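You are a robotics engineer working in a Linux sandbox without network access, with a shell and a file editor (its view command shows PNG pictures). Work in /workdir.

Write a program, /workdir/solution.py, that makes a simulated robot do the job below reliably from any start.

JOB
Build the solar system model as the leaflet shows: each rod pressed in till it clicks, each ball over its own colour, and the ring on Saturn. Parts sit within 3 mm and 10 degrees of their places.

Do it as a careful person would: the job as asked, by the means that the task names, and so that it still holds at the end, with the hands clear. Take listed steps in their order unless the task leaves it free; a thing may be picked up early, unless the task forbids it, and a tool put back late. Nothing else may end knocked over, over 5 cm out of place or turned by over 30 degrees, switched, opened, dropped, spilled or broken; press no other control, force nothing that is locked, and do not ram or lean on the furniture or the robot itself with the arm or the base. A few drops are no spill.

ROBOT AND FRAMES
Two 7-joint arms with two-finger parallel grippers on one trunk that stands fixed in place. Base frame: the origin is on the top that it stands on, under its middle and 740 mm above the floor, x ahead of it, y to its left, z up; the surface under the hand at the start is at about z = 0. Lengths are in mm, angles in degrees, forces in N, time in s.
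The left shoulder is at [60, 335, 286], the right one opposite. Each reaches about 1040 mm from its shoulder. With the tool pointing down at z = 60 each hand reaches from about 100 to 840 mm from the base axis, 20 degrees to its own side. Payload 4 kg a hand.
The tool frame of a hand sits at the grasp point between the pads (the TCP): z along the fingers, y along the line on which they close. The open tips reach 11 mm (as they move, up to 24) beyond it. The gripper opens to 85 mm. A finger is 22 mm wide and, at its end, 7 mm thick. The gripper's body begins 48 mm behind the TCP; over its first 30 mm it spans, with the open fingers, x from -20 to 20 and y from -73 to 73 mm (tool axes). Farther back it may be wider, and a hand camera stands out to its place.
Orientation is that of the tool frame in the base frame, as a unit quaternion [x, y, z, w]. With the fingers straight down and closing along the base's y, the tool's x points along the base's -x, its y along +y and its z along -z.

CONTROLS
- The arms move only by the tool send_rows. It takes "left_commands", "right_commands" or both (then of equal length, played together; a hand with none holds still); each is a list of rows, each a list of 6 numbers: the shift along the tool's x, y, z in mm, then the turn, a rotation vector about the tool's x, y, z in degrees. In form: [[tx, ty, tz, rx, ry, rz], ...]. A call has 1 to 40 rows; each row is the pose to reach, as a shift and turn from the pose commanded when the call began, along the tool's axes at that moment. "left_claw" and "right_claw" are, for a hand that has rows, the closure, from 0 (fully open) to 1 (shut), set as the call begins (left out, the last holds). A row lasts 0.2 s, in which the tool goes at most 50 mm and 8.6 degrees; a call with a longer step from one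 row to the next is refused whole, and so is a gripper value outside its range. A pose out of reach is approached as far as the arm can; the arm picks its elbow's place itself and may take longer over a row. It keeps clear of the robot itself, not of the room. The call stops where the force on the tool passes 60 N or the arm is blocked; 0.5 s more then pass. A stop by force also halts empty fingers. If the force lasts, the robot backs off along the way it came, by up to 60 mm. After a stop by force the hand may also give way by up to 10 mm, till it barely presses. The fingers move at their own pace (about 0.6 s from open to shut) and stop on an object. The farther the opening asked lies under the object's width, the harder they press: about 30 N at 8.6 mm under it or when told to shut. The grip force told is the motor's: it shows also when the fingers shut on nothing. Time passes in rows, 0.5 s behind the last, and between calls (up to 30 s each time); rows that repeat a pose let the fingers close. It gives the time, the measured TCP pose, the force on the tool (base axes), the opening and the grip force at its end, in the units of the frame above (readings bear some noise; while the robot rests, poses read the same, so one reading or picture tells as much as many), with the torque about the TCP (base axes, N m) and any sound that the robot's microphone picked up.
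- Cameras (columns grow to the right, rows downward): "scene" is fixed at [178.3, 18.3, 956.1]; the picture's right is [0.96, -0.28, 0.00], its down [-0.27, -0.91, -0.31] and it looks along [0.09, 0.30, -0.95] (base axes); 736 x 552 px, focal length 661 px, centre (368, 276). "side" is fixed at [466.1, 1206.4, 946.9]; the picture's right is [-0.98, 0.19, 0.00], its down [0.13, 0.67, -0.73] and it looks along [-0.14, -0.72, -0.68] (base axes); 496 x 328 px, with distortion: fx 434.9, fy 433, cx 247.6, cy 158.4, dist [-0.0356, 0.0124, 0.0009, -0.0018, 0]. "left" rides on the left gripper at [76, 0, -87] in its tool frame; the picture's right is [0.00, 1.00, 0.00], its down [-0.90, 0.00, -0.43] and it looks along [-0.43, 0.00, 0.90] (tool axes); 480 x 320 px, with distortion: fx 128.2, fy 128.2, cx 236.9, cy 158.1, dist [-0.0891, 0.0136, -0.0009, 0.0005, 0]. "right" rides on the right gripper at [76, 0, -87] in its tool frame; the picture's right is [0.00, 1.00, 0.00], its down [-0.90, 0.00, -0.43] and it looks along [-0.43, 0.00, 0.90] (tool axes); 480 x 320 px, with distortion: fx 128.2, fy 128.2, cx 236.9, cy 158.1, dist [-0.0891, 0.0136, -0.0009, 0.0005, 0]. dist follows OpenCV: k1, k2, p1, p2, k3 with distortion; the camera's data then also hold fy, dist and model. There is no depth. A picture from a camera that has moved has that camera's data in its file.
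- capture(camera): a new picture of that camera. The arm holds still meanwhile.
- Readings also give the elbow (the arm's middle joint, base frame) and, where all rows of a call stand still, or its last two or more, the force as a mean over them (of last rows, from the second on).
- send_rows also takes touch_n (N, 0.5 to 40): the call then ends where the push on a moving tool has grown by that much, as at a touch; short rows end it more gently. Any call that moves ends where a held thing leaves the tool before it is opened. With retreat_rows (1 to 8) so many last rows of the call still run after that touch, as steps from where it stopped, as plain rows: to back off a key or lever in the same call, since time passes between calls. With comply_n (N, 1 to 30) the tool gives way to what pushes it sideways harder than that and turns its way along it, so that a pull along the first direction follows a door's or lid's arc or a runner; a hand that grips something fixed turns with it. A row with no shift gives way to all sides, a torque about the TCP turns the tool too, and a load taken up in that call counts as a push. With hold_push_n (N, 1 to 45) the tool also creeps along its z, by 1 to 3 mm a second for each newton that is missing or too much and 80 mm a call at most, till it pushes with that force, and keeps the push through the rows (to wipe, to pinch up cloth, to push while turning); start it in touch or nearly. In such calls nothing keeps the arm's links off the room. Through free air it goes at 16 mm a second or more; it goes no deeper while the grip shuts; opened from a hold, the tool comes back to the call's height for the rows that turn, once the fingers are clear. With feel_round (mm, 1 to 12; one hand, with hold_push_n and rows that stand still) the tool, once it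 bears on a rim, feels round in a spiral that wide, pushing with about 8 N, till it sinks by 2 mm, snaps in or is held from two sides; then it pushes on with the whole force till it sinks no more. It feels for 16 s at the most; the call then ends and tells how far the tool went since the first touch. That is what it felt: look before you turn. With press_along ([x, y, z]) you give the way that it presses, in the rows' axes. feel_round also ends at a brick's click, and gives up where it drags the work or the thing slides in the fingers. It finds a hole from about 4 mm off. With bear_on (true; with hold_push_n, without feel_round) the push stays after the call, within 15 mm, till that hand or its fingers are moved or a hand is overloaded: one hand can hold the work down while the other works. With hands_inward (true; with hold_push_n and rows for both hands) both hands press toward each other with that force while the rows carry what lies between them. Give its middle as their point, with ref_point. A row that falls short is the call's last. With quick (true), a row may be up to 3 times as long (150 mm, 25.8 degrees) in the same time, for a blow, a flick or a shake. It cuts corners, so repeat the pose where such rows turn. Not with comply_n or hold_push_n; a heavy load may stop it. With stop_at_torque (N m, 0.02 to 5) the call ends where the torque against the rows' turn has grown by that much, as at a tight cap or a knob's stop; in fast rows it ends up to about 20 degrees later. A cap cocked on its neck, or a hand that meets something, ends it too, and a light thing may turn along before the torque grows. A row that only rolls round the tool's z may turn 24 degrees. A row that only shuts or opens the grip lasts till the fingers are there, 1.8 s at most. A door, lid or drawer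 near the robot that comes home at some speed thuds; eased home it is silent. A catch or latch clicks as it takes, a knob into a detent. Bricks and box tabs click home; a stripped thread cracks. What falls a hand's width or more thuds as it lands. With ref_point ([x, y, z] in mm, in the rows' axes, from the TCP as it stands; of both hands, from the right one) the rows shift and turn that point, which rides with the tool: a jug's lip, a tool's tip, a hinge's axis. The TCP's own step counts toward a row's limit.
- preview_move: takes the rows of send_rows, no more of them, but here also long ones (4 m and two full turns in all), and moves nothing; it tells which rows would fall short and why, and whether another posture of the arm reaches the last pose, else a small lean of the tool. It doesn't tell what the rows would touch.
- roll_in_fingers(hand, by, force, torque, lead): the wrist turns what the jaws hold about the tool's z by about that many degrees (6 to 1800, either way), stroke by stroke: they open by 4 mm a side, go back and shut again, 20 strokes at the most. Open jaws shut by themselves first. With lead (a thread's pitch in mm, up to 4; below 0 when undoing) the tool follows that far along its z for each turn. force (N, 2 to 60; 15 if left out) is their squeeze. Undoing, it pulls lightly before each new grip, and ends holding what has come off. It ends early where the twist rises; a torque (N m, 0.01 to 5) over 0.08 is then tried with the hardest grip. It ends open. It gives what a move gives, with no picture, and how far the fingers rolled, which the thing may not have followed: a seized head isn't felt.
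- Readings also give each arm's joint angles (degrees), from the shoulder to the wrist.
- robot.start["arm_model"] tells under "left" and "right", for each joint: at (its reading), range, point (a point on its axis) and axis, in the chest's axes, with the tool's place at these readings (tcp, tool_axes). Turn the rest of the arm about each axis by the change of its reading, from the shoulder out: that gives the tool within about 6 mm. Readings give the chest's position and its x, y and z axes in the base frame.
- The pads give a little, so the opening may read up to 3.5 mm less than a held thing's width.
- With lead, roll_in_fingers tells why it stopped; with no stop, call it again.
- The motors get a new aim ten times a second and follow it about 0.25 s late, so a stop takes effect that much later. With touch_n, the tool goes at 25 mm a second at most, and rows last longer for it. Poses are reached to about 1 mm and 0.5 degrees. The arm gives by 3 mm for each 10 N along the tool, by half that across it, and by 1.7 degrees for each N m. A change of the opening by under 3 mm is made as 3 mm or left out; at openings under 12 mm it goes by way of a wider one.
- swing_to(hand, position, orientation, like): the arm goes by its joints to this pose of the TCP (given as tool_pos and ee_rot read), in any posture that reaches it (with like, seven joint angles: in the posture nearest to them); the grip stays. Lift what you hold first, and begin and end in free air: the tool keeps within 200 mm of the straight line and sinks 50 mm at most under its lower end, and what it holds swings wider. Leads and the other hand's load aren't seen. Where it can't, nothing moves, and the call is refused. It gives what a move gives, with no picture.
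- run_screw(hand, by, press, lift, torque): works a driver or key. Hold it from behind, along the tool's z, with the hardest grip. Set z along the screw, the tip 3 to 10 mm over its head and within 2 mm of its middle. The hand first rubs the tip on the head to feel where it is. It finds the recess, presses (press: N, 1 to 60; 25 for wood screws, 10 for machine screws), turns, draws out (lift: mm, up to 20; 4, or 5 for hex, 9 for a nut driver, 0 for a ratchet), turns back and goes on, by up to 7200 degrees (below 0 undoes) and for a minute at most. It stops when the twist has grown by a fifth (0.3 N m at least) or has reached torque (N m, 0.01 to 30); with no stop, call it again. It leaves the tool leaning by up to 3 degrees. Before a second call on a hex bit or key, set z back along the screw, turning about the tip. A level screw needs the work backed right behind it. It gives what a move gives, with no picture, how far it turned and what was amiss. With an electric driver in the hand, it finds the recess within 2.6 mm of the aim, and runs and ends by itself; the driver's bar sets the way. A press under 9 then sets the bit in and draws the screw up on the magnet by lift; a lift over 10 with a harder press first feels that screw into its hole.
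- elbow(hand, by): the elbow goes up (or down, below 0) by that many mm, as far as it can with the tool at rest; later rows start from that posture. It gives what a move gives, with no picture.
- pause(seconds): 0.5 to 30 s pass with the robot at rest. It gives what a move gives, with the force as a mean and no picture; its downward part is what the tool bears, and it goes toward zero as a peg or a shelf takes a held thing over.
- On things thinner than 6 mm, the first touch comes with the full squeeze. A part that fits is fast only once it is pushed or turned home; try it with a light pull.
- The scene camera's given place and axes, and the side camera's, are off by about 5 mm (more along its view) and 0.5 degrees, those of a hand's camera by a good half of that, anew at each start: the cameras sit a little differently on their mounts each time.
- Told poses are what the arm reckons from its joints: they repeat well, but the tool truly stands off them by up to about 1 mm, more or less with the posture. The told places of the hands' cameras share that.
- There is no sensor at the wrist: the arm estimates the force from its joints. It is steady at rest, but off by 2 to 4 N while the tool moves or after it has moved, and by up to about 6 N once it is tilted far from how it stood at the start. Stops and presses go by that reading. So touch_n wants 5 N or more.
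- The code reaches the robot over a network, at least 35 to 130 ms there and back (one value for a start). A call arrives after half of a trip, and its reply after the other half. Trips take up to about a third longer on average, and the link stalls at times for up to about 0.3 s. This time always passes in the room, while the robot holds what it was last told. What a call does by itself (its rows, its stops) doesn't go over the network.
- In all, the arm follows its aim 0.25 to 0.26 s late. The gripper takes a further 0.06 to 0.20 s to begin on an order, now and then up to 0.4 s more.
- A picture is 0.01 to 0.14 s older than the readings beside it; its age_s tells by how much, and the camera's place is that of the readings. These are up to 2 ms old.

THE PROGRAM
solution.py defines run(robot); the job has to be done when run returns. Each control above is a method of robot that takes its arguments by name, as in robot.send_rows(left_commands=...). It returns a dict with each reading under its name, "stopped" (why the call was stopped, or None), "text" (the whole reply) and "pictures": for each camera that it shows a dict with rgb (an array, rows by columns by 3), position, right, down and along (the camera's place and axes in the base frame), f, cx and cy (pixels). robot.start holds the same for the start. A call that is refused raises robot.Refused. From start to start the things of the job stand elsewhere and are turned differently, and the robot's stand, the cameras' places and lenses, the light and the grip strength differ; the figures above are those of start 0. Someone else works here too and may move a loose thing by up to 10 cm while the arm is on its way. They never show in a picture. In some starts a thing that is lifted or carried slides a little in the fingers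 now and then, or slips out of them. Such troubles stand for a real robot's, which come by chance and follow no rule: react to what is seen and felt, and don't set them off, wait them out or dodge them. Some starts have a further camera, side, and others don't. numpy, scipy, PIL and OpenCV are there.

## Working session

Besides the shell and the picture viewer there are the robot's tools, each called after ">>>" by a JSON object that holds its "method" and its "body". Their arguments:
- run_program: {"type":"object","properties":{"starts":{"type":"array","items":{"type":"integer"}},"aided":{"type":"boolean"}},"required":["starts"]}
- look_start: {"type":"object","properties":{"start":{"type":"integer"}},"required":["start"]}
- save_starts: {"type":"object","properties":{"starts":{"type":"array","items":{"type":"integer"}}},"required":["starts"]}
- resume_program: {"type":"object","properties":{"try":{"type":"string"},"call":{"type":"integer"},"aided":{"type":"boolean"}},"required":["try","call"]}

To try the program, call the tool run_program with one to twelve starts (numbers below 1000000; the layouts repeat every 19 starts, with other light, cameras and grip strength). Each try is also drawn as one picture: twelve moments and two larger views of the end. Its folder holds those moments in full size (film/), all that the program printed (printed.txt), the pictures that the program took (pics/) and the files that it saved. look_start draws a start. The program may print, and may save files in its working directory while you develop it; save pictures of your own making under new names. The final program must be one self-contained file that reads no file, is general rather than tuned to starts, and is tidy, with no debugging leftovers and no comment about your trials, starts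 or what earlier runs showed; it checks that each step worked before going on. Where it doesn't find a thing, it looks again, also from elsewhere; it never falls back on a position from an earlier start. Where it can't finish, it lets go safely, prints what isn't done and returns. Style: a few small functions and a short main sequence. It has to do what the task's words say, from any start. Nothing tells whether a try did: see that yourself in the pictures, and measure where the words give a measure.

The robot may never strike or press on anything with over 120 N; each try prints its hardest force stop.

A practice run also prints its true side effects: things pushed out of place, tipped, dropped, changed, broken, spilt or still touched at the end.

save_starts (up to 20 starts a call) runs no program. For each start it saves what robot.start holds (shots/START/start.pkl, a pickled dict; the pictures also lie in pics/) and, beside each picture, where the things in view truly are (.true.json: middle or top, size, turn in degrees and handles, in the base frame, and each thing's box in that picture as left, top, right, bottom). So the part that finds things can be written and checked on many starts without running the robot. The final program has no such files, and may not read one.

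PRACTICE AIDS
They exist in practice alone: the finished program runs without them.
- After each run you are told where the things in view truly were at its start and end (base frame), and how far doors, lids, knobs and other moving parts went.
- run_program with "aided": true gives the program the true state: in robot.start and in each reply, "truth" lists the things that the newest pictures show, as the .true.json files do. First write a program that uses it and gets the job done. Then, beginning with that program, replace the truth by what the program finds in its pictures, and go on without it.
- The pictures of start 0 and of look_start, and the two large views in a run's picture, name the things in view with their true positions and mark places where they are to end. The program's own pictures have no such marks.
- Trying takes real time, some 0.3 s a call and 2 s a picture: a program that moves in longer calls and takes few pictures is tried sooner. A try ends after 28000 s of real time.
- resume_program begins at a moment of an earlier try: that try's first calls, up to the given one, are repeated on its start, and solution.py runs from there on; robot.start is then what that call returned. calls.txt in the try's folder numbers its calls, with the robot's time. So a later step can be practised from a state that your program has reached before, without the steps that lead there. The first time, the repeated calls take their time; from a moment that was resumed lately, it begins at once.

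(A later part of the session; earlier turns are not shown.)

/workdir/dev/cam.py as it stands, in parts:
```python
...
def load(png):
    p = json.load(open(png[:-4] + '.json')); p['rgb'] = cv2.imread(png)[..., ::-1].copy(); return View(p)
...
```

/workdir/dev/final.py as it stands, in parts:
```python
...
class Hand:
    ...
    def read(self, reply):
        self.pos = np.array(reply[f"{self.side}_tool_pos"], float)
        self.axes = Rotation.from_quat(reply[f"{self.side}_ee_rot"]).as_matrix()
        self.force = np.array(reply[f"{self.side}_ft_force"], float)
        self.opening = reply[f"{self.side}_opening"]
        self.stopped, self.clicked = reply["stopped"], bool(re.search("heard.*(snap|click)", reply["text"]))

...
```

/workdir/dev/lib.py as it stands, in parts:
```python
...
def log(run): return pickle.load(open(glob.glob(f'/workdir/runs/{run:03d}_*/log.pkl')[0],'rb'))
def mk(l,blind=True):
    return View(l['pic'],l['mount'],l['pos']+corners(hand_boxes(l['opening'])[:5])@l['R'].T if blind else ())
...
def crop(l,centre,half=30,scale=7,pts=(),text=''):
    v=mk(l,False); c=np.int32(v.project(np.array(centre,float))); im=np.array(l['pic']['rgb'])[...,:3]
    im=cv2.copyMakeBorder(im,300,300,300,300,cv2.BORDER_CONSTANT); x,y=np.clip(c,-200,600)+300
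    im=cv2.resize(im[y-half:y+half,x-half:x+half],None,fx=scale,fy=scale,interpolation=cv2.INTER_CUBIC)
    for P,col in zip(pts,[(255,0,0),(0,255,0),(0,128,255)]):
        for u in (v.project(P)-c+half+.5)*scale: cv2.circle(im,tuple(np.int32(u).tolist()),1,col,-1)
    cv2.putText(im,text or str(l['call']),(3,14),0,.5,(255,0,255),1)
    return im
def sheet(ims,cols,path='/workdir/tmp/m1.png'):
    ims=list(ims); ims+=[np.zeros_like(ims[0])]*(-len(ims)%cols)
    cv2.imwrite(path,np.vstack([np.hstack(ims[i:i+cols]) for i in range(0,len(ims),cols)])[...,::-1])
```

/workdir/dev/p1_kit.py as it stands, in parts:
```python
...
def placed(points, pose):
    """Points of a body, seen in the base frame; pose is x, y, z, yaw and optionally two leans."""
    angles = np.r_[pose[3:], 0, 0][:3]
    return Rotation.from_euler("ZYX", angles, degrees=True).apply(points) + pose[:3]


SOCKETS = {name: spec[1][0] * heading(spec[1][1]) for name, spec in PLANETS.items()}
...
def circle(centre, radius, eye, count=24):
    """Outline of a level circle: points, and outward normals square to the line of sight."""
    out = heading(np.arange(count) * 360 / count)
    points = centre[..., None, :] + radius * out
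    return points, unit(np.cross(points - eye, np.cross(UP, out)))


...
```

```bash
cd /workdir && cat dev/p4_job.py; cat dev/log.py; cat dev/lib.py; cat dev/mk.sh
```

```text
# ---------------------------------------------------------------- knowing where things are

LOOKOUTS = (("right", (140, 80, 260, 100, 10)), ("right", (290, 240, 280, 60, 15)),
            ("left", (420, 470, 280, 20, 0)), ("left", (330, 620, 280, 50, 0)))


class Bench:
    """The hands, and what is known about the things on the table."""
    def __init__(self, robot):
        self.robot, self.hands = robot, {side: Hand(robot, side) for side in SHOULDERS}
        self.rods, self.balls, self.ring = [Rod(p) for p in PLANETS], [Ball(p) for p in PLANETS], Ring()
        self.parts = [*self.rods, *self.balls, self.ring]
        self.disc, self.rack, self.tray, self.stand, self.scene_mount = None, None, None, None, np.zeros(6)

    def goal(self, part):
        return placed(SOCKETS[part.planet], self.disc) + part.seat * UP

    def set_disc(self, pose):
        self.disc = np.r_[pose[:2], DISC_TOP, pose[3]]
        for part in self.parts:
            if part.done:
                part.pos = self.goal(part)

    def obstacles(self, *without):
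        known = [part.spheres() for part in self.parts if part.pos is not None and part not in without]
        pegs = [] if self.tray is None else placed(PEGS, self.tray)
        return np.concatenate([ROBOT_BODY, *known, *(beads(peg, peg + (PEG_HEIGHT - 3) * UP, 3) for peg in pegs)])

    def floor(self, points):
        """The height of what lies under the points."""
        height = np.where(outside(points, [(*self.disc[:2], DISC_RADIUS)]), 0.0, DISC_TOP)
        for pose, half, top in ((self.tray, TRAY_HALF, TRAY_TOP), (self.rack, RACK_HALF, RACK_TOP)):
            if pose is not None:
                height[(np.abs(placed(points - pose[:3], [0, 0, 0, -pose[3]])[:, :2]) < half).all(1)] = top
        return height

    def places(self, part, area, step):
        """Where in the area the part's middle could be: resting on something, and not where another thing is."""
        cells = grid(area, 0, step).reshape(-1, 3)
        taken = [(*other.pos[:2], 0.4 * (other.width + part.width))
                 for other in self.parts if other is not part and other.pos is not None and not other.done]
        if self.stand is not None and not isinstance(part, Ring):
            taken.append((*self.stand[:2], RING_OUTER))
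        cells = cells[outside(cells, taken)]
        floor = RACK_FLOOR if isinstance(part, Rod) else STAND_TOP if isinstance(part, Ring) else self.floor(cells)
        return cells + np.reshape(floor + part.foot, (-1, 1)) * UP

    def park(self, *hands):
        for hand in hands:
            hand.travel(np.array(PARKING[hand.side], float), self.obstacles())

    def use(self, hand):
        """Takes the other hand out of this one's way."""
        self.park(*(other for other in self.hands.values() if other is not hand))
        return hand

    def overviews(self):
        """Views of the table: from the fixed camera, then from the hands at several places."""
        self.park(*self.hands.values())
        yield View(self.robot.capture(camera="scene")["pictures"]["scene"], self.scene_mount)
        for side, pose in LOOKOUTS:
            self.use(self.hands[side]).travel(np.array(pose, float), self.obstacles())
            yield self.hands[side].look()


def disc_in(view, guess=None, lean=0.6):
    """The disc's pose in this view, near the guess or else anywhere; None if it does not show."""
    pose = None if guess is None else fit_disc(view, guess, lean)
    return fit_disc(view, spot_disc(view), lean) if pose is None else pose


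def find_disc(bench):
    for view in bench.overviews():
        pose = disc_in(view)
        if pose is not None:
            return bench.set_disc(pose)
    raise Setback("the disc is nowhere to be seen")


def find_parts(bench, view):
    """Notes the rack, the tray and the parts that show in this view and have no known place yet."""
    busy = [(*bench.disc[:2], DISC_RADIUS)]
    if bench.rack is None:
        bench.rack = spot_holder(view, bench.rods, RACK_HOLES, RACK_FLOOR, busy)
        for rod, hole in zip(bench.rods, [] if bench.rack is None else placed(RACK_HOLES, bench.rack)):
            rod.pos = hole + rod.foot * UP
    if bench.tray is None:
        bench.tray = spot_holder(view, bench.balls, PEGS, TRAY_TOP, busy)
    for ball, peg in zip(bench.balls, [] if bench.tray is None else placed(PEGS, bench.tray)):
        if ball.pos is None:
            place, score = spot([view], ball, bench.places(ball, around(peg, 42), 1.5))
            ball.pos = place if score > 0.33 else None
    if bench.ring.pos is None:
        place, score = spot([view], bench.ring, bench.places(bench.ring, WORK_AREA, 2.5))
        bench.ring.pos = bench.stand = place if score > 0.5 else None


def survey(bench):
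    for view in bench.overviews():
        find_parts(bench, view)
        if all(part.pos is not None for part in bench.parts):
            break


def calibrate_hand(bench, hand):
    """Looks at the disc from several sides to learn how the hand's camera truly sits."""
    poses = poses_at(bench.disc[:3], [5, 0, 135], range(-20, 41, 10))
    poses = poses[hand.rate(poses, hand.opening, bench.obstacles(), 45, [0]) < 0.8]
    chosen = [poses[0]]
    while len(chosen) < 5:
        chosen.append(max(poses, key=lambda p: min(np.linalg.norm(tool_axes(p) - tool_axes(c)) for c in chosen)))
    views, discs, hand.mount = [], [], np.zeros(6)
    for pose in sorted(chosen, key=lambda p: hand.joints(p[None])[0, 6]):
        bench.use(hand).travel(pose, bench.obstacles())
        view = hand.look()
        disc = fit_disc(view, spot_disc(view, around(bench.disc, 130)), 0.6)
        if disc is not None:
            views.append(view), discs.append(disc), bench.set_disc(disc)
    if len(views) < 3:
        raise Setback(f"the {hand.side} camera does not see the disc")
    mount, disc, misfit = calibrate(views, discs)
    if misfit > 0.5:
        raise Setback("the disc moved while it was measured")
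    hand.mount = mount
    bench.set_disc(disc)


def align_overview(bench):
    """Corrects the fixed camera, and the places taken from it, by the disc as the hands have measured it."""
    view = next(bench.overviews())
    seen = disc_in(view)
    if seen is not None and np.linalg.norm(bench.disc[:2] - seen[:2]) < 25:
        shift = np.r_[bench.disc[:2] - seen[:2], 0]
        bench.scene_mount[:3] += view.axes @ shift
        for place in (bench.rack, bench.tray, *(part.pos for part in bench.parts)):
            if place is not None:
                place[:3] += shift


# ---------------------------------------------------------------- handling the parts

def open_for(part):
    return min(max(part.width + 14, 28), FULL_OPENING)


def hold_for(part, tilt):
    """Where the part's middle is to sit in the tool's axes: deep in the pads, with the tips clear of the floor."""
    sin, cos = np.sin(np.radians(tilt)), np.cos(np.radians(tilt))
    if isinstance(part, Rod):
        return np.array([0, 0, tip(part.width) - 14]) - 0.18 * part.length * np.array([sin, 0, -cos])
    room = (STAND_TOP + part.foot - 3 if isinstance(part, Ring) else part.foot) - 1.5
    aside = -6 * sin
    return np.array([aside, 0, tip(part.width) - min((room - 11 * abs(sin) - aside * sin) / cos, 15)])


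def best_pose(hand, point, hold, tilt, opening, spheres):
    poses = poses_at(point, hold, [tilt])
    cost = hand.rate(poses, opening, spheres)
    return poses[cost.argmin()], cost.min()


def plan_grasp(bench, part, hands):
    """The hand and the pose that suit both taking the part and setting it in its place."""
    spheres, best = bench.obstacles(part), (8.0, None, None)
    for rank, tilt in enumerate(part.tilts):
        hold = hold_for(part, tilt)
        for hand in hands:
            if 0.15 * rank < best[0]:
                grasp, taking = best_pose(hand, part.pos, hold, tilt, open_for(part), spheres)
                setting = best_pose(hand, bench.goal(part), hold, tilt, open_for(part), spheres)[1]
                best = min(best, (0.15 * rank + taking + setting, hand, grasp), key=lambda option: option[0])
    if best[1] is None:
        raise Setback("no hand can get at it")
    return best[1:]


def measure(bench, hand, part, grasp):
    """Looks at the part from the left, from the right and from straight on, and notes its exact place."""
    views, spheres, axes = [], bench.obstacles(), tool_axes(grasp)
    for side in (-1, 1, 0):
        sights = [(16 - 0.3 * back, side * aside, 70 + back) for back in (0, 25, 50, 80) for aside in (70, 45)]
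        poses = np.array([np.r_[part.pos - axes @ sight, grasp[3:]] for sight in sights])
        cost = hand.rate(poses, hand.opening, spheres, 25, [0]) + np.arange(len(poses)) * 0.05
        if cost.min() < 3:
            hand.travel(poses[cost.argmin()], spheres)
            views.append(hand.look())
    if not views:
        raise Setback("the hand cannot get a look at it")
    rough, score = spot(views, part, bench.places(part, around(part.pos, 16), 1.5))
    place, support = fit_part(views, part, rough, [3, 3, 0.3])
    if score < 0.25 or support < 0.3:
        raise Setback("it is not where it was")
    part.pos = place


def take(bench, part):
    """Picks the part up; gives the hand, and where the part's lowest point sits in the tool's axes."""
    hand, grasp = plan_grasp(bench, part, bench.hands.values())
    bench.use(hand).grip(open_for(part))
    measure(bench, hand, part, grasp)
    _, grasp = plan_grasp(bench, part, [hand])
    hand.travel(grasp + 45 * RISE, bench.obstacles())
    hand.push(grasp[:3] + 4 * UP - hand.pose[:3], step=4, touch_n=8)
    if hand.stopped:
        raise Setback("the fingers met something on the way down")
    hand.move(grasp, step=2)
    hand.grip(0)
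    hold = (part.pos - part.foot * UP - hand.pos) @ hand.axes * [1, 0, 1]
    if abs(hand.opening - part.width + 0.5) > 2.5:
        raise Setback("the fingers did not close on it")
    hand.move(hand.pose + 30 * RISE, step=10)
    return hand, hold


def carry(bench, hand, part, hold):
    """Brings the held part over its place, as the hand's camera sees that; gives the pose that would seat it."""
    middle = hold + part.foot * UP @ hand.axes
    load = np.c_[np.minimum(hold, middle - part.width / 2), np.maximum(hold, middle + part.width / 2)]
    for _ in range(3):
        goal, spheres = bench.goal(part), bench.obstacles(part)
        others = bench.obstacles(*(other for other in bench.parts if other.planet == part.planet))
        seat, cost = best_pose(hand, goal - part.foot * UP, hold, hand.pose[4], open_for(part), others)
        if cost > 8:
            raise Setback("its place is out of reach")
        hand.travel(seat + (part.entry + 22) * RISE, spheres, [load])
        view = hand.look()
        disc = disc_in(view, bench.disc, 0.15)
        if disc is None:
            raise Setback("the disc is not in view")
        bench.set_disc(disc)
        if np.linalg.norm(bench.goal(part) - goal) < 5:
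            break
    shift = bench.goal(part) - goal
    if not isinstance(part, Rod):
        expected = hand.pos + hand.axes @ middle
        seen, support = fit_part([view], part, expected, [2, 2, 1])
        shift -= (seen - expected) * [1, 1, 0]
    return seat + np.r_[shift, 0, 0]


def lower_in(hand, part, seat):
    """Lowers the part till it touches; where that is too early, tries again a little to one side."""
    pitch = 1.3 if isinstance(part, Rod) else 2.5
    ahead, across = heading(seat[3]), heading(seat[3] + 90)
    for x, y in ((0, 0), (1, 0), (-1, 0), (0, 1), (0, -1), (2, 0), (-2, 0), (1, 1), (-1, -1), (1, -1), (-1, 1), (0, 0)):
        above = seat + np.r_[pitch * (x * ahead + y * across), 0, 0] + (part.entry + 5) * RISE
        hand.move(above, step=8)
        hand.push(-(part.entry + 9) * UP, touch_n=5.5)
        if hand.stopped and 3 < hand.pos[2] - seat[2] < part.entry - 3:
            hand.push((seat[2] - 1 - hand.pose[2]) * UP, touch_n=9)
        if hand.pos[2] - seat[2] < part.entry / 2:
            return
        hand.push((above[2] - hand.pose[2]) * UP, step=4)
    raise Setback("it does not go in")


def press_home(bench, hand, rod):
    """Presses on the rod's top with shut fingers, harder step by step, till it clicks."""
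    top, spheres = bench.goal(rod) + rod.foot * UP, bench.obstacles(rod)
    poses = poses_at(top, [0, 0, tip(0)], (0, -5, -10, -15, -20, -25))
    cost = hand.rate(poses, 0, spheres, lifts=[-15, 0, 20]) + np.abs(poses[:, 4]) / 15
    cost += np.linalg.norm(tool_axes(poses) - hand.axes, axis=(1, 2)) / 5
    pose = poses[cost.argmin()]
    hand.move(hand.pose + max(pose[2] + 14 - hand.pose[2], 0) * RISE, step=15)
    hand.grip(0)
    hand.travel(pose + 10 * RISE, spheres)
    idle, fingers = hand.force[2], hand.axes[:, 2]
    down = unit(-UP - fingers[2] * fingers)
    hand.push(-10 * UP, step=2)
    for _ in range(12):
        if hand.clicked or hand.stopped or hand.force[2] - idle > 48:
            break
        hand.push(2.5 * down, step=1.3)
    clicked, sunk = hand.clicked, pose[2] - hand.pos[2]
    hand.push(pose[:3] + 12 * UP - hand.pose[:3], step=6)
    if not clicked:
        raise Setback("it did not click")


def install(bench, part):
    hand, hold = take(bench, part)
    seat = carry(bench, hand, part, hold)
    lower_in(hand, part, seat)
    hand.grip(open_for(part))
    part.pos = bench.goal(part)
    if isinstance(part, Rod):
        press_home(bench, hand, part)
    else:
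        hand.move(hand.pose + 45 * RISE, step=15)
    part.done = True


def run(robot):
    bench = Bench(robot)
    find_disc(bench)
    survey(bench)
    for hand in bench.hands.values():
        calibrate_hand(bench, hand)
    align_overview(bench)
    for part in bench.parts:
        try:
            install(bench, part)
        except Setback as setback:
            print(f"Not done: {part.name}: {setback}")
            [hand.look() for hand in bench.hands.values()]
            robot.capture(camera="scene")
            return
    bench.park(*bench.hands.values())


# ======================= development logging (not part of the final program)
import pickle, time, traceback, functools
np.set_printoptions(precision=1, suppress=True, linewidth=200)
DEV = dict(t=0, truth=None, n=0, views=[], bench=None, part=None, calls=0)
_out = open('trace.txt', 'w')
def say(*a): print(f"[{DEV['calls']} {DEV['t']:.0f}]", *a, flush=True, file=_out)
_print = print
def print(*a, **k):
    _print(*a, **k)
    if 'file' not in k: say('PRINT', *a)
def true_of(part, near=None):
    T = DEV['truth'] or []
    key = 'planet ring' if part.name == 'ring' else {'white': 'short rod', 'grey': 'medium rod', 'black': 'long rod'}[part.colour] if isinstance(part, Rod) else part.name
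    c = [t for t in T if t['name'] == key]
    near = part.pos if near is None else near
    if not c or near is None: return None
    t = min(c, key=lambda t: np.linalg.norm(np.array(t['centre']) - near))
    return (np.array(t['centre']) - near, t['tilt']) if np.linalg.norm(np.array(t['centre']) - near) < 40 or not isinstance(part, Rod) else None
class Spy:
    def __init__(s, robot): s.r = robot; s.start = robot.start; s.Refused = robot.Refused
    def __getattr__(s, name):
        def call(**kw):
            r = getattr(s.r, name)(**kw); DEV['calls'] += 1
            DEV['t'] = r.get('t', DEV['t'])
            if name == 'capture':
                DEV['truth'] = r.get('truth'); DEV['pic'] = r['pictures'][kw['camera']]
            extra = [l for l in r['text'].split('\n') if l and not l.startswith(('left_', 'right_', 'chest', 't:', 'left joints', 'right joints', 'truth', 'stops so far')) and 'force on the tool changed' not in l]
            if extra and name != 'capture': say('   !', ' | '.join(e[:160] for e in extra))
            return r
        return call
def wrap(owner, name, after, before=None):
    f = owner[name] if isinstance(owner, dict) else getattr(owner, name)
    def g(*a, **k):
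        if before: before(*a, **k)
        r = f(*a, **k); after(r, *a, **k); return r
    owner.__setitem__(name, g) if isinstance(owner, dict) else setattr(owner, name, g)
G = globals()
def _look(v, h):
    b = DEV['bench']
    DEV['views'].append(dict(call=DEV['calls'], hand=h.side, pos=h.pos, R=h.axes, opening=h.opening, mount=h.mount.copy(), pic=DEV['pic'], truth=DEV['truth'],
        part=DEV['part'] and DEV['part'].name, stage=DEV.get('stage'), disc=b.disc, hold=DEV.get('hold'), parts={p.name: (p.pos, p.axis, p.done) for p in b.parts}))
wrap(Hand, 'look', _look)
wrap(Bench, '__init__', lambda r, b, *a: DEV.update(bench=b))
def stage(name): return lambda *a, **k: DEV.update(stage=name)
wrap(G, 'calibrate', lambda r, *a: say('calib', np.round(r[0], 2).tolist(), r[1], f'{r[2]:.2f}', len(a[0])))
wrap(G, 'spot', lambda r, v, p, *a, **k: DEV.update(score=r[1]))
wrap(G, 'fit_part', lambda r, v, p, rough, *a: say(f'   fit {len(v)}v score {DEV["score"]:.2f} sup {r[1]:.2f}', r[0], 'moved', r[0] - rough, 'true', true_of(p, r[0])))
wrap(G, 'fit_disc', lambda r, v, rough, *a: DEV.get('stage') == 'carry' and say('   disc', None if r is None else (r[:4] - rough[:4]).round(1)))
wrap(G, 'align_overview', lambda r, b: say('aligned', b.scene_mount[:3], {p.name[:3]: true_of(p) and true_of(p)[0][:2].round().tolist() for p in b.parts[8:]}))
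wrap(G, 'install', lambda *a: None, lambda b, p: (DEV.update(part=p), say('==', p.name)))
wrap(G, 'measure', lambda *a: None, stage('measure'))
wrap(G, 'take', lambda r, *a: (DEV.update(hold=r[1]), say('   took', r[0].side, r[0].pose, 'open', r[0].opening)))
wrap(G, 'carry', lambda r, *a: say('   seat', r), stage('carry'))
def _push(r, h, shift, *a, **k):
    if DEV.get('stage') == 'lower' and 'touch_n' in k: DEV['hops'].append(f"{h.pos[2] - DEV['seat'][2]:.1f}{'' if h.stopped else 'n'}")
    if DEV.get('stage') == 'press': DEV['hops'].append(f"{h.pos[2] - DEV['seat'][2]:.1f}/{h.force[2]:.0f}")
wrap(Hand, 'push', _push)
wrap(G, 'lower_in', lambda *a: None, lambda h, p, s, *a: DEV.update(stage='lower', hops=[], seat=s))
_li = lower_in
def lower_in(*a):
    try: return _li(*a)
    finally: say('   hops', *DEV['hops']); DEV['stage'] = 'after'
_ph = press_home
def press_home(b, h, rod):
    DEV.update(stage='press', hops=[], seat=b.goal(rod) + (rod.foot + tip(0)) * UP)
    try: return _ph(b, h, rod)
    finally: say('   press', h.pose[3:], *DEV['hops']); DEV['stage'] = 'after'
_run = run
def run(robot):
    t0 = time.time()
    try: _run(Spy(robot))
    except Exception: print(traceback.format_exc())
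    finally:
        pickle.dump(DEV['views'], open('log.pkl', 'wb')); print('end', f'{time.time() - t0:.0f} s real, cpu {time.process_time():.0f}')
import sys,pickle,json,glob,time,os
exec(''.join(open(f'/workdir/dev/{f}.py').read() for f in ('p1_kit','p2_see','p3_move','p4_job')))
np.set_printoptions(precision=1,suppress=True,linewidth=200)
def log(run): return pickle.load(open(glob.glob(f'/workdir/runs/{run:03d}_*/log.pkl')[0],'rb'))
def mk(l,blind=True):
    return View(l['pic'],l['mount'],l['pos']+corners(hand_boxes(l['opening'])[:5])@l['R'].T if blind else ())
def truth(l,name): return [t for t in l['truth'] or [] if t['name']==name]
def crop(l,centre,half=30,scale=7,pts=(),text=''):
    v=mk(l,False); c=np.int32(v.project(np.array(centre,float))); im=np.array(l['pic']['rgb'])[...,:3]
    im=cv2.copyMakeBorder(im,300,300,300,300,cv2.BORDER_CONSTANT); x,y=np.clip(c,-200,600)+300
    im=cv2.resize(im[y-half:y+half,x-half:x+half],None,fx=scale,fy=scale,interpolation=cv2.INTER_CUBIC)
    for P,col in zip(pts,[(255,0,0),(0,255,0),(0,128,255)]):
        for u in (v.project(P)-c+half+.5)*scale: cv2.circle(im,tuple(np.int32(u).tolist()),1,col,-1)
    cv2.putText(im,text or str(l['call']),(3,14),0,.5,(255,0,255),1)
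    return im
def sheet(ims,cols,path='/workdir/tmp/m1.png'):
    ims=list(ims); ims+=[np.zeros_like(ims[0])]*(-len(ims)%cols)
    cv2.imwrite(path,np.vstack([np.hstack(ims[i:i+cols]) for i in range(0,len(ims),cols)])[...,::-1])
#!/bin/sh
cd /workdir; cat dev/p1_kit.py dev/p2_see.py dev/p3_move.py dev/p4_job.py > dev/final.py
cat dev/final.py $@ > solution.py; python3 -c "import ast;ast.parse(open('solution.py').read())"; wc -l dev/final.py
```

```bash
cd /workdir && ls runs; ls runs/015_start1 runs/015_start1/film; cat runs/015_start1/trace.txt; echo; cat runs/015_start2/trace.txt
```

```text
002_start0
003_start0
004_start0
005_start0
006_start0
007_start0
008_start0
009_start0
010_start5
011_start5
012_start0
013_start0
014_start0
015_start1
015_start2
015_start3
015_start4
runs/015_start1:
calls.txt
film
film.png
log.pkl
pics
printed.txt
solution.py
trace.txt

runs/015_start1/film:
00_0s.png
01_15s.png
02_45s.png
03_69s.png
04_93s.png
05_109s.png
06_123s.png
07_137s.png
08_165s.png
09_199s.png
10_221s.png
11_236s.png
[16 68] calib [4.86, 1.4, -6.06, -0.01, -0.07, -0.31] [338.1 301.9  24.  236.7] 0.08 5
[27 102] calib [3.01, 4.4, 0.71, 0.51, -0.17, 0.09] [337.8 302.3  24.  237.2] 0.08 5
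[29 109] aligned [  5.4 -13.1   4.7] {'bla': None, 'nep': [-1.0, 2.0], 'ura': [-3.0, -1.0], 'mar': [-0.0, 1.0], 'ear': [-0.0, 1.0], 'ven': [-1.0, 1.0], 'mer': [-2.0, 1.0], 'sat': [-3.0, 3.0], 'jup': [-2.0, 2.0], 'sun': [-3.0, -0.0], 'rin': [2.0, -4.0]}
[29 109] == white rod of neptune
[37 121]    fit 3v score 0.64 sup 0.84 [373.3 553.7  35. ] moved [-0.9  0.9  0. ] true (array([ 1.7, -1.7, -0. ]), 0)
[43 131]    took left [373.5 554.9  85.6  82.5  -7. ] open 8.0
[46 136]    disc [ 0.9 -0.9 -0.3 -0.5]
[46 136]    seat [272.2 211.6  58.7 330.   -7. ]
[51 145]    hops 13.0 1.2
[58 155]    ! heard: snap
[59 156]    press [330.  -5.] 13.6/0 1.0/4 0.5/9 -0.7/14 11.6/1
[59 156] == white rod of uranus
[69 171]    fit 3v score 0.72 sup 0.91 [409.8 587.6  35. ] moved [ 0.2 -0.5 -0. ] true None
[75 181]    took left [406.4 588.5  85.1 165.  -20. ] open 8.0
[79 189]    disc [-1.3 -0.7  0.1  0.1]
[79 189]    seat [240.1 328.2  57.6   0.  -20. ]
[115 236]    hops 12.8 12.9 14.0 13.3 14.4 13.3 14.9 13.0 14.4 14.0 13.8 13.0
[115 236] PRINT Not done: white rod of uranus: it does not go in
[118 236] PRINT end 292 s real, cpu 30

[17 70] calib [-0.1, 0.38, -3.36, 0.41, 0.09, -0.33] [318.1 327.9  24.  229. ] 0.09 5
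[29 106] calib [0.51, -0.45, -0.12, 0.09, -0.15, 0.36] [318.  327.9  24.  229.7] 0.08 5
[31 113] aligned [ 1.2  0.1 -0.1] {'bla': None, 'nep': [2.0, -2.0], 'ura': [2.0, -1.0], 'mar': [1.0, -2.0], 'ear': [2.0, 0.0], 'ven': [2.0, -1.0], 'mer': [2.0, -1.0], 'sat': [-1.0, -3.0], 'jup': [1.0, 0.0], 'sun': [1.0, -1.0], 'rin': [1.0, -0.0]}
[31 113] == white rod of neptune
[38 123]    fit 3v score 0.49 sup 0.93 [374.7 551.8  35. ] moved [-0.2 -0.6 -0. ] true (array([0.3, 0.2, 0. ]), 0)
[44 133]    took left [375.  554.3  85.4  82.5 -14. ] open 7.9
[47 138]    disc [ 0.1  0.2 -0.5 -0.7]
[47 138]    seat [241.2 248.   58.  337.5 -14. ]
[52 147]    hops 12.8 1.1
[59 156]    ! heard: snap
[60 158]    press [337.5 -10. ] 14.0/-3 1.0/5 0.8/10 -0.5/16 11.4/-1
[60 158] == white rod of uranus
[70 172]    fit 3v score 0.61 sup 0.96 [410.4 587.   35. ] moved [ 0.2  0.7 -0. ] true None
[76 184]    took left [410.9 590.4  85.1  82.5 -20. ] open 7.9
[79 189]    disc [-0.4 -0.8  0.6  0.1]
[79 189]    seat [225.4 368.8  58.4  15.  -20. ]
[81 194]    hops 1.0
[88 203]    ! heard: snap
[89 204]    press [ 15. -20.] 12.5/-3 -0.2/3 -0.5/10 -1.7/15 11.1/-2
[89 204] == white rod of mars
[99 217]    fit 3v score 0.61 sup 0.95 [445.2 622.4  35. ] moved [-0.4 -0.7 -0. ] true None
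[105 227]    took left [446.1 625.8  85.1  75.  -20. ] open 7.9
[109 233]    disc [-0.2  0.2  0.1 -0. ]
[109 233]    seat [242.9 311.7  57.8 352.5 -20. ]
[111 238]    hops 1.2
[118 248]    ! heard: snap
[119 249]    press [352.5 -15. ] 13.7/-2 0.5/5 0.1/12 -1.0/15 10.9/-3
[119 249] == grey rod of earth
[130 261]    fit 3v score 0.83 sup 1.00 [416.9 509.3  45.9] moved [-0.4 -0.7 -0.1] true (array([ 0.1, -0.3,  0.1]), 0)
[137 272]    took left [416.9 509.3 100.6   7.5   0. ] open 7.9
[140 275]    disc [ 0.2  0.7  0.5 -0.1]
[140 275]    seat [387.  345.6  73.6   0.    0. ]
[142 280]    hops 1.1
[154 294]    ! heard: snap
[155 296]    press [0. 0.] 14.2/-1 1.2/3 1.0/7 0.6/13 0.4/18 0.3/22 0.2/29 0.1/34 -0.8/41 11.9/-2
[155 296] == grey rod of venus
[166 309]    fit 3v score 0.87 sup 0.99 [452.4 544.4  46. ] moved [-0.3  0.6  0. ] true (array([ 0.6, -0.4, -0. ]), 0)
[172 319]    took left [452.5 545.7 100.6  82.5  -7. ] open 7.9
[176 325]    disc [ 0.2 -0.4 -0.1  0. ]
[176 325]    seat [301.3 265.   73.8 345.   -7. ]
[178 330]    hops 1.1
[187 342]    ! heard: snap
[188 343]    press [345.   0.] 13.7/-2 1.2/3 0.9/8 0.4/15 0.1/21 0.1/27 11.9/-2
[188 343] == grey rod of mercury
[200 358]    fit 3v score 0.87 sup 0.98 [487.8 580.   46. ] moved [-0.2  0.9 -0. ] true (array([ 0.2, -0. ,  0. ]), 0)
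[206 368]    took left [488.  581.3 100.6  82.5  -7. ] open 7.9
[210 374]    disc [-0.5 -0.2  0.3  0. ]
[210 374]    seat [291.8 379.4  73.3   7.5  -7. ]
[212 379]    hops 1.0
[219 389]    ! heard: snap
[220 390]    press [ 7.5 -5. ] 14.0/-2 1.1/5 0.7/10 -0.6/12 12.0/-3
[220 390] == black rod of saturn
[232 403]    fit 3v score 0.79 sup 0.97 [459.5 466.9  57. ] moved [-0.2 -0.7 -0. ] true (array([0.5, 0.1, 0. ]), 0)
[239 414]    took left [459.5 466.9 115.6  15.    0. ] open 7.9
[241 416]    disc [ 0.1  0.6  0.7 -0.1]
[241 416]    seat [351.5 417.7  88.6  15.    0. ]
[243 421]    hops 1.0
[251 431]    ! heard: snap
[252 433]    press [15.  0.] 14.5/-3 1.1/2 0.8/7 0.5/13 -0.5/16 12.0/-2
[252 433] == black rod of jupiter
[264 446]    fit 3v score 0.83 sup 0.99 [494.8 502.2  57. ] moved [-0.2  0.8 -0. ] true None
[271 457]    took left [494.8 502.2 115.6  22.5   0. ] open 7.9
[273 459]    disc [ 0.9  0.3  0.6 -0. ]
[273 459]    seat [380.9 266.1  89.  345.    0. ]
[281 472]    hops 12.9 14.0 1.3
[289 482]    ! heard: snap
[290 484]    press [345.   0.] 14.4/-3 1.1/2 0.6/8 0.6/13 -0.4/17 12.0/-2
[290 484] == black rod of sun
[302 498]    fit 3v score 0.84 sup 1.00 [529.9 537.4  57. ] moved [-0.6 -0.8 -0. ] true None
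[309 509]    took left [529.9 537.4 115.6  22.5   0. ] open 7.9
[312 513]    disc [-0.6 -0.5  0.1  0.1]
[312 513]    seat [318.8 328.   89.1   0.    0. ]
[320 525]    hops 13.0 14.0 0.9
[328 536]    ! heard: snap
[329 537]    press [0. 0.] 14.0/-3 1.0/3 0.7/8 0.6/15 -0.5/18 11.8/-3
[329 537] == neptune ball
[340 556]    fit 3v score 0.93 sup 0.99 [ 45.6 208.5  27.5] moved [0.1 0.1 0.2] true (array([0.4, 0.5, 0.5]), 0)
[345 565]    took right [ 49.4 207.5  69.1 165.   35. ] open 32.4
[347 568]    disc None
[347 568]    disc None
[347 568] PRINT Not done: neptune ball: the disc is not in view
[350 568] PRINT end 674 s real, cpu 42
```

```bash
cd /workdir && cat runs/015_start3/trace.txt; echo; cat runs/015_start4/trace.txt
```

```text
[14 66] calib [0.34, 1.77, -0.06, 0.07, 0.09, 0.08] [346.  306.2  24.  238.2] 0.06 5
[25 100] calib [0.8, -2.55, 4.38, 0.14, 0.08, -0.03] [345.  306.8  24.  238.1] 0.14 5
[27 107] aligned [-8.4  2.9 -0.7] {'bla': None, 'nep': [4.0, 3.0], 'ura': [2.0, 2.0], 'mar': [4.0, 2.0], 'ear': [2.0, 0.0], 'ven': [4.0, 3.0], 'mer': [4.0, 3.0], 'sat': [4.0, 4.0], 'jup': [2.0, 3.0], 'sun': [2.0, 1.0], 'rin': [0.0, -3.0]}
[27 107] == white rod of neptune
[35 119]    fit 3v score 0.84 sup 0.85 [374.5 552.1  35. ] moved [ 0.4  0.5 -0. ] true (array([ 0.5, -0.1,  0. ]), 0)
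[41 133]    took left [373.3 552.2  85.6 172.5  -7. ] open 7.9
[44 142]    disc [ 0.8 -0.6 -0.5  0.1]
[44 142]    seat [281.3 214.7  58.6 330.   -7. ]
[46 147]    hops 1.2
[54 158]    ! heard: snap
[55 159]    press [330.  -5.] 14.3/0 0.9/5 0.6/10 0.3/19 -0.6/21 11.7/0
[55 159] == white rod of uranus
[64 171]    fit 3v score 0.90 sup 0.89 [409.7 587.2  35. ] moved [0.3 0.2 0. ] true None
[70 184]    took left [406.3 588.1  85.1 165.  -20. ] open 7.9
[73 191]    disc [-0.3 -0.1  0.1  0. ]
[73 191]    seat [248.1 330.8  58.3   0.  -20. ]
[108 238]    hops 12.3 12.6 14.2 13.2 13.2 13.3 14.6 13.3 14.1 12.8 14.6 0.9
[115 247]    ! heard: snap
[116 248]    press [  0. -15.] 13.4/-1 0.6/4 0.2/12 -1.1/16 10.8/-2
[116 248] == white rod of mars
[126 261]    fit 3v score 0.86 sup 0.93 [445.4 622.4  35. ] moved [ 0.6  0.1 -0. ] true None
[132 271]    took left [445.7 624.9  85.4  82.5 -14. ] open 7.9
[136 277]    disc [ 0.   0.1 -0.1  0. ]
[136 277]    seat [273.3 278.4  58.4   0.  -14. ]
[138 282]    hops 1.5
[146 293]    ! heard: snap
[147 294]    press [  0. -10.] 13.6/-0 0.7/3 0.3/10 0.0/18 -0.9/23 11.8/1
[147 294] == grey rod of earth
[158 306]    fit 3v score 0.87 sup 0.98 [417.3 509.1  46. ] moved [-0.8 -0.1 -0. ] true (array([-0.3, -0.1,  0. ]), 0)
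[165 316]    took left [417.3 509.1 100.6   0.    0. ] open 7.9
[168 321]    disc [ 0.   0.2  0.3 -0.1]
[168 321]    seat [411.7 334.7  73.9   0.    0. ]
[170 326]    hops 1.6
[181 339]    ! heard: snap
[182 341]    press [0. 0.] 13.8/2 1.1/5 0.8/9 0.8/14 0.4/19 0.2/24 0.2/28 -0.6/34 11.9/0
[182 341] == grey rod of venus
[193 352]    fit 3v score 0.87 sup 0.98 [452.6 544.3  46. ] moved [-0.8 -0.3 -0. ] true (array([ 0.4, -0.3,  0. ]), 0)
[200 367]    took left [452.6 544.3 100.6  90.    0. ] open 7.9
[204 373]    disc [ 0.2 -0.3  0.2  0. ]
[204 373]    seat [338.1 241.5  73.6 345.    0. ]
[206 378]    hops 1.3
[214 389]    ! heard: snap
[215 390]    press [345.   0.] 14.5/0 0.9/3 0.8/9 0.5/16 -0.5/18 11.8/1
[215 390] == grey rod of mercury
[227 405]    fit 3v score 0.77 sup 0.98 [488.1 580.   46. ] moved [-0.6  0.1  0. ] true (array([-0.1,  0. , -0. ]), 0)
[233 414]    took left [488.3 581.2 100.6  82.5  -7. ] open 7.9
[237 420]    disc [-0.3 -0.1  0.2  0. ]
[237 420]    seat [312.5 352.8  73.5   7.5  -7. ]
[239 425]    hops 1.2
[247 436]    ! heard: snap
[248 438]    press [7.5 0. ] 14.2/-2 1.0/4 0.9/9 0.7/17 -0.5/21 12.1/0
[248 438] == black rod of saturn
[260 450]    fit 3v score 0.93 sup 0.99 [459.9 466.9  56.9] moved [-0.5  0.1 -0.1] true (array([0.1, 0.1, 0.1]), 0)
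[267 461]    took left [459.9 466.9 115.6  15.    0. ] open 7.9
[270 464]    disc [ 0.4  0.4  0.4 -0.1]
[270 464]    seat [365.7 400.3  88.5  15.    0. ]
[278 477]    hops 12.5 13.7 1.2
[286 487]    ! heard: snap
[287 489]    press [15.  0.] 14.1/1 1.0/3 0.8/7 0.4/14 -0.6/18 12.0/-0
[287 489] == black rod of jupiter
[299 501]    fit 3v score 0.93 sup 1.00 [495.2 502.1  56.9] moved [-0.6 -0.  -0.1] true None
[306 512]    took left [495.2 502.1 115.6  22.5   0. ] open 7.9
[309 516]    disc [0.4 0.1 0.6 0. ]
[309 516]    seat [417.8 254.9  88.8 345.    0. ]
[317 528]    hops 12.5 13.1 1.0
[324 538]    ! heard: snap
[325 539]    press [345.   0.] 14.2/1 1.0/4 0.7/8 -0.5/13 11.7/0
[325 539] == black rod of sun
[337 553]    fit 3v score 0.92 sup 1.00 [530.5 537.5  57. ] moved [-0.7 -0.  -0. ] true None
[344 564]    took left [530.5 537.5 115.6  22.5   0. ] open 7.9
[347 568]    disc [-0.3 -0.3  0.1 -0. ]
[347 568]    seat [345.6 306.   88.8 352.5   0. ]
[349 573]    hops 1.2
[357 584]    ! heard: snap
[358 586]    press [352.5   0. ] 13.9/-1 1.1/3 1.0/7 0.8/13 -0.4/17 12.2/0
[358 586] == neptune ball
[369 605]    fit 3v score 0.90 sup 0.98 [ 45.  209.5  27.6] moved [-0.7 -0.1  0.2] true (array([ 1. , -0.5,  0.4]), 0)
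[374 614]    took right [ 48.8 208.5  69.1 165.   35. ] open 31.9
[377 630]    disc [-0.1 -0.2  0.2 -0.1]
[377 630]    fit 1v score 0.90 sup 0.87 [280.6 215.  104. ] moved [ 0.6 -0.2 -0.3] true (array([ 0.4, -0. ,  1. ]), 0)
[377 630]    seat [275.6 214.7  75.9   7.5  35. ]
[379 636]    hops -0.7
[381 639] == uranus ball
[394 662]    fit 3v score 0.94 sup 0.97 [156.2 200.3  28. ] moved [-0.8  0.   0.1] true (array([ 0.8, -1.3, -0. ]), 0)
[401 673]    took right [158.9 199.2  69.2 157.5  30. ] open 33.6
[405 679]    disc [-0.9  0.8  0.5 -0. ]
[405 679]    fit 1v score 0.94 sup 0.67 [244.7 330.6 105.1] moved [-0.1 -0.2  0.3] true (array([ 0.3, -0.6, -0.1]), 0)
[405 679]    seat [244.5 328.3  75.5  97.5  30. ]
[407 685]    hops -0.5n
[409 688] == mars ball
[420 702]    fit 3v score 0.89 sup 0.98 [102.8 233.9  23.5] moved [ 0.  -0.9  0. ] true (array([ 0.2, -0.9,  0.5]), 0)
[426 712]    took right [107.7 229.   69.4 135.   35. ] open 25.7
[429 715]    disc [ 0.2 -0.1  0.7 -0.1]
[429 715]    fit 1v score 0.89 sup 0.84 [271.  279.  100.1] moved [ 0.8  0.  -0.3] true (array([-0. , -1. ,  0.9]), 0)
[429 715]    seat [271.7 272.9  80.3 112.5  35. ]
[431 721]    hops -0.3
[433 724] == earth ball
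[443 742]    fit 3v score 0.81 sup 0.97 [165.7  88.3  26. ] moved [-0.4  1.8  0.3] true (array([ 0.3, -0.3, -0. ]), 0)
[449 751]    took right [163.4  87.4  69.6  22.5  18. ] open 29.5
[453 759]    disc [-0.4  0.5  0.   0.3]
[453 759]    fit 1v score 0.81 sup 0.73 [411.  335.  125.1] moved [ 0.1  0.1 -0.6] true (array([ 1. , -1. ,  0.9]), 0)
[453 759]    seat [409.3 333.1  99.5  60.   18. ]
[455 765]    hops 0.2
[457 768] == venus ball
[464 782]    fit 2v score 0.75 sup 0.96 [ 23.6 165.   24.8] moved [0.5 0.1 0.1] true (array([ 1.4, -1. ,  0.2]), 0)
[469 790]    took right [ 29.4 166.5  69.4 195.   35. ] open 27.6
[472 805]    disc [ 0.6 -0.4  0.4 -0.3]
[472 805]    fit 1v score 0.75 sup 0.95 [337.8 242.7 123.1] moved [0.3 0.1 0.3] true (array([ 0.2, -0.7,  0.9]), 0)
[472 805]    seat [331.6 240.5 100.8  15.   35. ]
[474 810]    hops -0.2n
[476 814] == mercury ball
[488 836]    fit 3v score 0.78 sup 0.95 [ 82.7 158.5  22.7] moved [ 0.8 -0.1  0.3] true (array([ 1.3, -0.5,  0.3]), 0)
[494 846]    took right [ 90.2 156.5  69.7 165.   35. ] open 23.5
[498 853]    disc [-0.4 -0.   0.8  0.1]
[498 853]    fit 1v score 0.78 sup 0.70 [310.4 353.  121.7] moved [-0.5 -0.3  0.2] true (array([ 1.6,  0. , -0.7]), 0)
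[498 853]    seat [315.4 348.  102.7 127.5  35. ]
[500 858]    hops 0.5
[502 861] == saturn ball
[509 870]    fit 3v score 0.53 sup 0.71 [54.  97.8 28.9] moved [ 0.7  0.5 -0.1] true (array([1. , 0.2, 1.1]), 0)
[515 880]    took right [ 55.1  98.7  68.  217.5  25. ] open 43.2
[518 890]    disc None
[518 890]    disc None
[518 890] PRINT Not done: saturn ball: the disc is not in view
[521 890] PRINT end 1045 s real, cpu 50

[14 65] calib [3.89, 3.36, 4.32, 0.32, 0.38, -1.27] [341.3 324.1  24.  229.2] 0.25 5
[25 101] calib [1.83, -0.4, 2.16, -0.0, -0.44, -0.41] [342.  323.9  24.  230.4] 0.05 5
[27 108] aligned [ 2.3  0.6 -0.2] {'bla': None, 'nep': [-1.0, 1.0], 'ura': [-1.0, -2.0], 'mar': [-1.0, -1.0], 'ear': [-1.0, -0.0], 'ven': [-2.0, 1.0], 'mer': [-1.0, -0.0], 'sat': [-1.0, 1.0], 'jup': [-3.0, -0.0], 'sun': [-1.0, 0.0], 'rin': [-0.0, 2.0]}
[27 108] == white rod of neptune
[36 121]    fit 3v score 0.76 sup 0.71 [373.4 551.   35. ] moved [-0.1 -1.2 -0. ] true (array([1.6, 1. , 0. ]), 0)
[42 131]    took left [373.6 552.3  85.6  82.5  -7. ] open 7.9
[45 136]    disc [ 0.9 -1.5  0.1 -1.2]
[45 136]    seat [265.3 242.4  58.6 337.5  -7. ]
[53 148]    hops 12.9 14.0 1.0
[60 158]    ! heard: snap
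[61 159]    press [337.5  -5. ] 14.2/0 0.7/5 0.3/10 -0.6/14 11.9/-0
[61 159] == white rod of uranus
[71 174]    fit 3v score 0.85 sup 0.87 [408.2 587.   35. ] moved [-0.7 -0.6 -0. ] true None
[77 184]    took left [408.8 589.4  85.4  75.  -14. ] open 7.9
[81 189]    disc [-3.1 -1.   0.7 -0. ]
[81 189]    seat [246.3 362.1  58.5   7.5 -14. ]
[83 194]    hops 1.5
[91 205]    ! heard: snap
[92 206]    press [  7.5 -15. ] 13.2/-0 0.3/4 -0.1/10 -0.2/15 -1.3/21 11.5/0
[92 206] == white rod of mars
[102 219]    fit 3v score 0.82 sup 0.77 [444.  622.9  35. ] moved [-0.2 -0.1  0. ] true None
[108 229]    took left [444.6 625.3  85.4  75.  -14. ] open 7.9
[112 236]    disc [1.1 0.8 0.3 0. ]
[112 236]    seat [264.7 306.4  59.1 352.5 -14. ]
[114 241]    hops 2.6
[122 252]    ! heard: snap
[123 253]    press [352.5 -10. ] 14.2/-0 0.5/4 0.1/10 0.0/16 -1.0/21 12.1/-0
[123 253] == grey rod of earth
[134 266]    fit 3v score 0.81 sup 0.81 [416.7 510.   46. ] moved [0.8 0.2 0. ] true (array([ 0.3, -1. , -0. ]), 0)
[141 277]    took left [416.7 510.  100.7   0.    0. ] open 7.9
[144 281]    disc [-0.   3.3  0.2 -0. ]
[144 281]    seat [411.  343.2  73.5   0.    0. ]
[152 294]    hops 12.5 13.9 1.1
[159 304]    ! heard: snap
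[160 305]    press [0. 0.] 13.6/1 1.0/3 0.6/8 -0.4/11 12.2/-2
[160 305] == grey rod of venus
[171 317]    fit 3v score 0.75 sup 0.72 [452.2 545.3  46. ] moved [ 1.   0.1 -0. ] true (array([ 0.8, -1.3,  0. ]), 0)
[178 329]    took left [452.2 545.3 100.6   0.    0. ] open 7.9
[182 334]    disc [ 1.5 -2.   0.4  0.1]
[182 334]    seat [324.7 261.1  74.4 345.    0. ]
[184 340]    hops 1.2
[192 351]    ! heard: snap
[193 352]    press [345.   0.] 14.0/0 0.8/4 0.6/11 0.5/17 -0.7/20 11.6/0
[193 352] == grey rod of mercury
[205 367]    fit 3v score 0.82 sup 0.92 [487.3 579.2  46. ] moved [-0.8 -1.3 -0. ] true (array([0.7, 0.8, 0. ]), 0)
[211 377]    took left [487.5 580.5 100.6  82.5  -7. ] open 7.9
[213 382]    ! stopped (left hand): the held thing left the tool; the commanded pose is now the measured one
[213 382] PRINT Not done: grey rod of mercury: the left hand did not get there (stopped (left hand): the held thing left the tool; the commanded pose is now the measured one)
[216 382] PRINT end 452 s real, cpu 33
```

View /workdir/runs/015_start3/film.png

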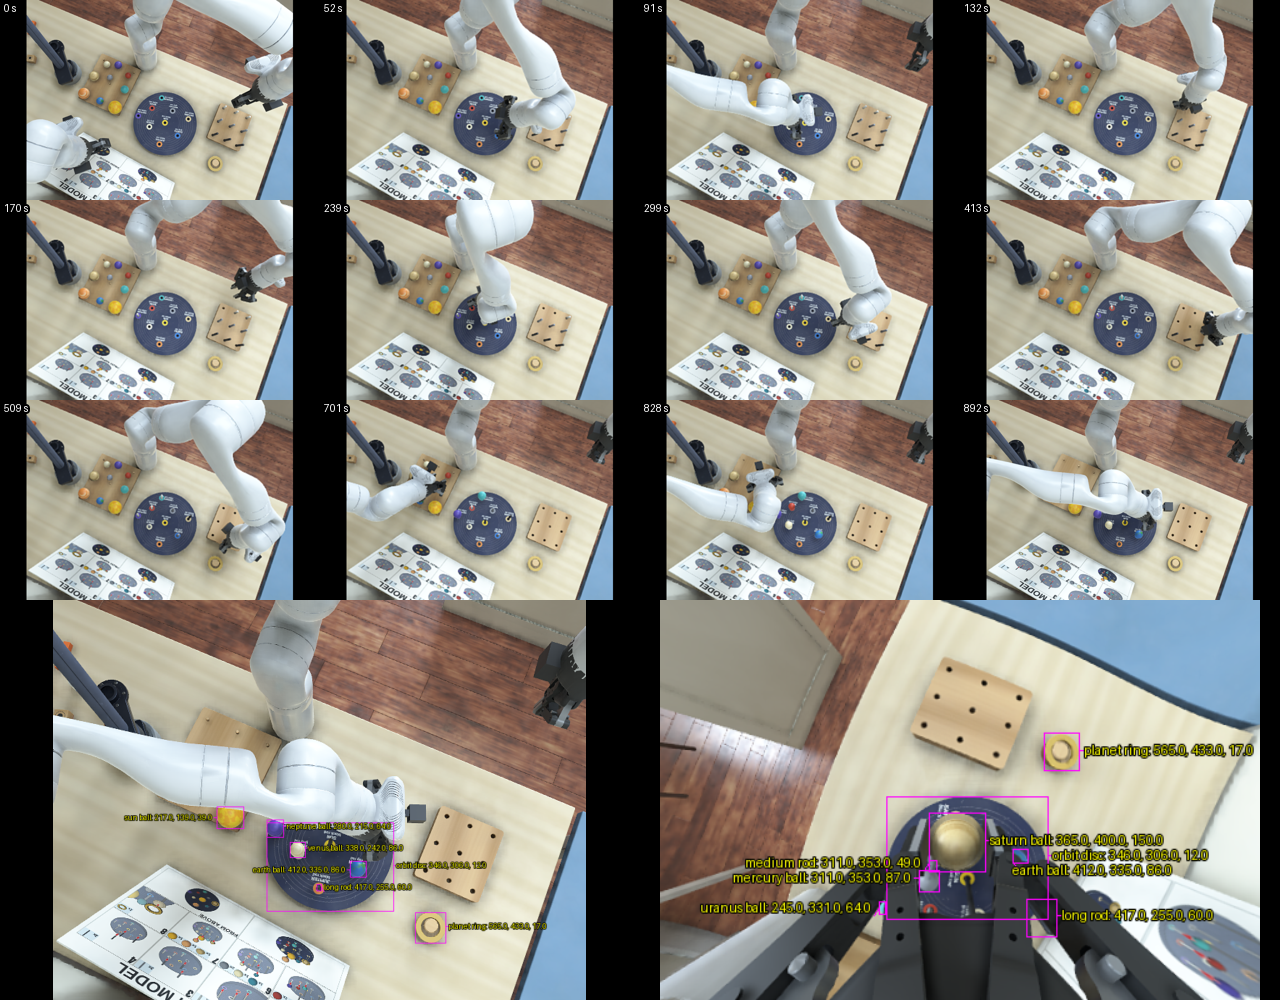

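View /workdir/runs/015_start4/film.png

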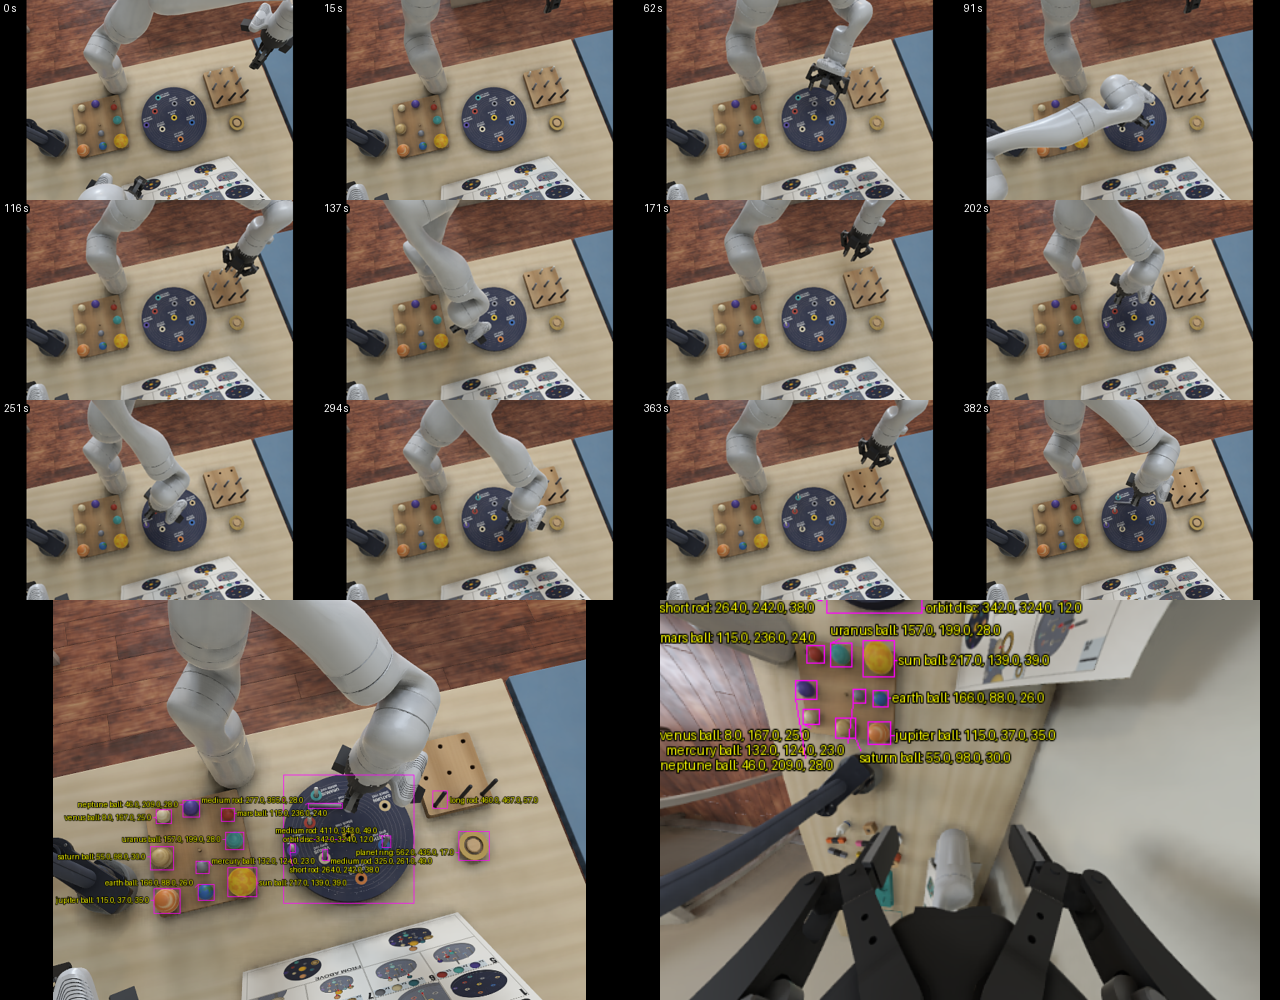

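```bash
cd /workdir && cat > tmp/a.py <<'E'
exec(open('dev/lib.py').read())
def L(r): return pickle.load(open(f'/workdir/runs/{r}/log.pkl','rb'))
ims=[]
for r,calls in (('015_start2',[347]),('015_start3',[518,498,453]),('015_start1',[79,116]),('015_start4',[81,214,144])):
    for l in L(r):
        if l['call'] in calls:
            ims.append(crop(l,l['pos']+l['R']@[0,0,60],80,3,[np.concatenate(circle(placed(list(SOCKETS.values()),l['disc']),12,mk(l).eye,16)[0])],r[-1]+' '+str(l['call'])))
sheet(ims,3)
E
python3 tmp/a.py
```

```text
(no output)
```

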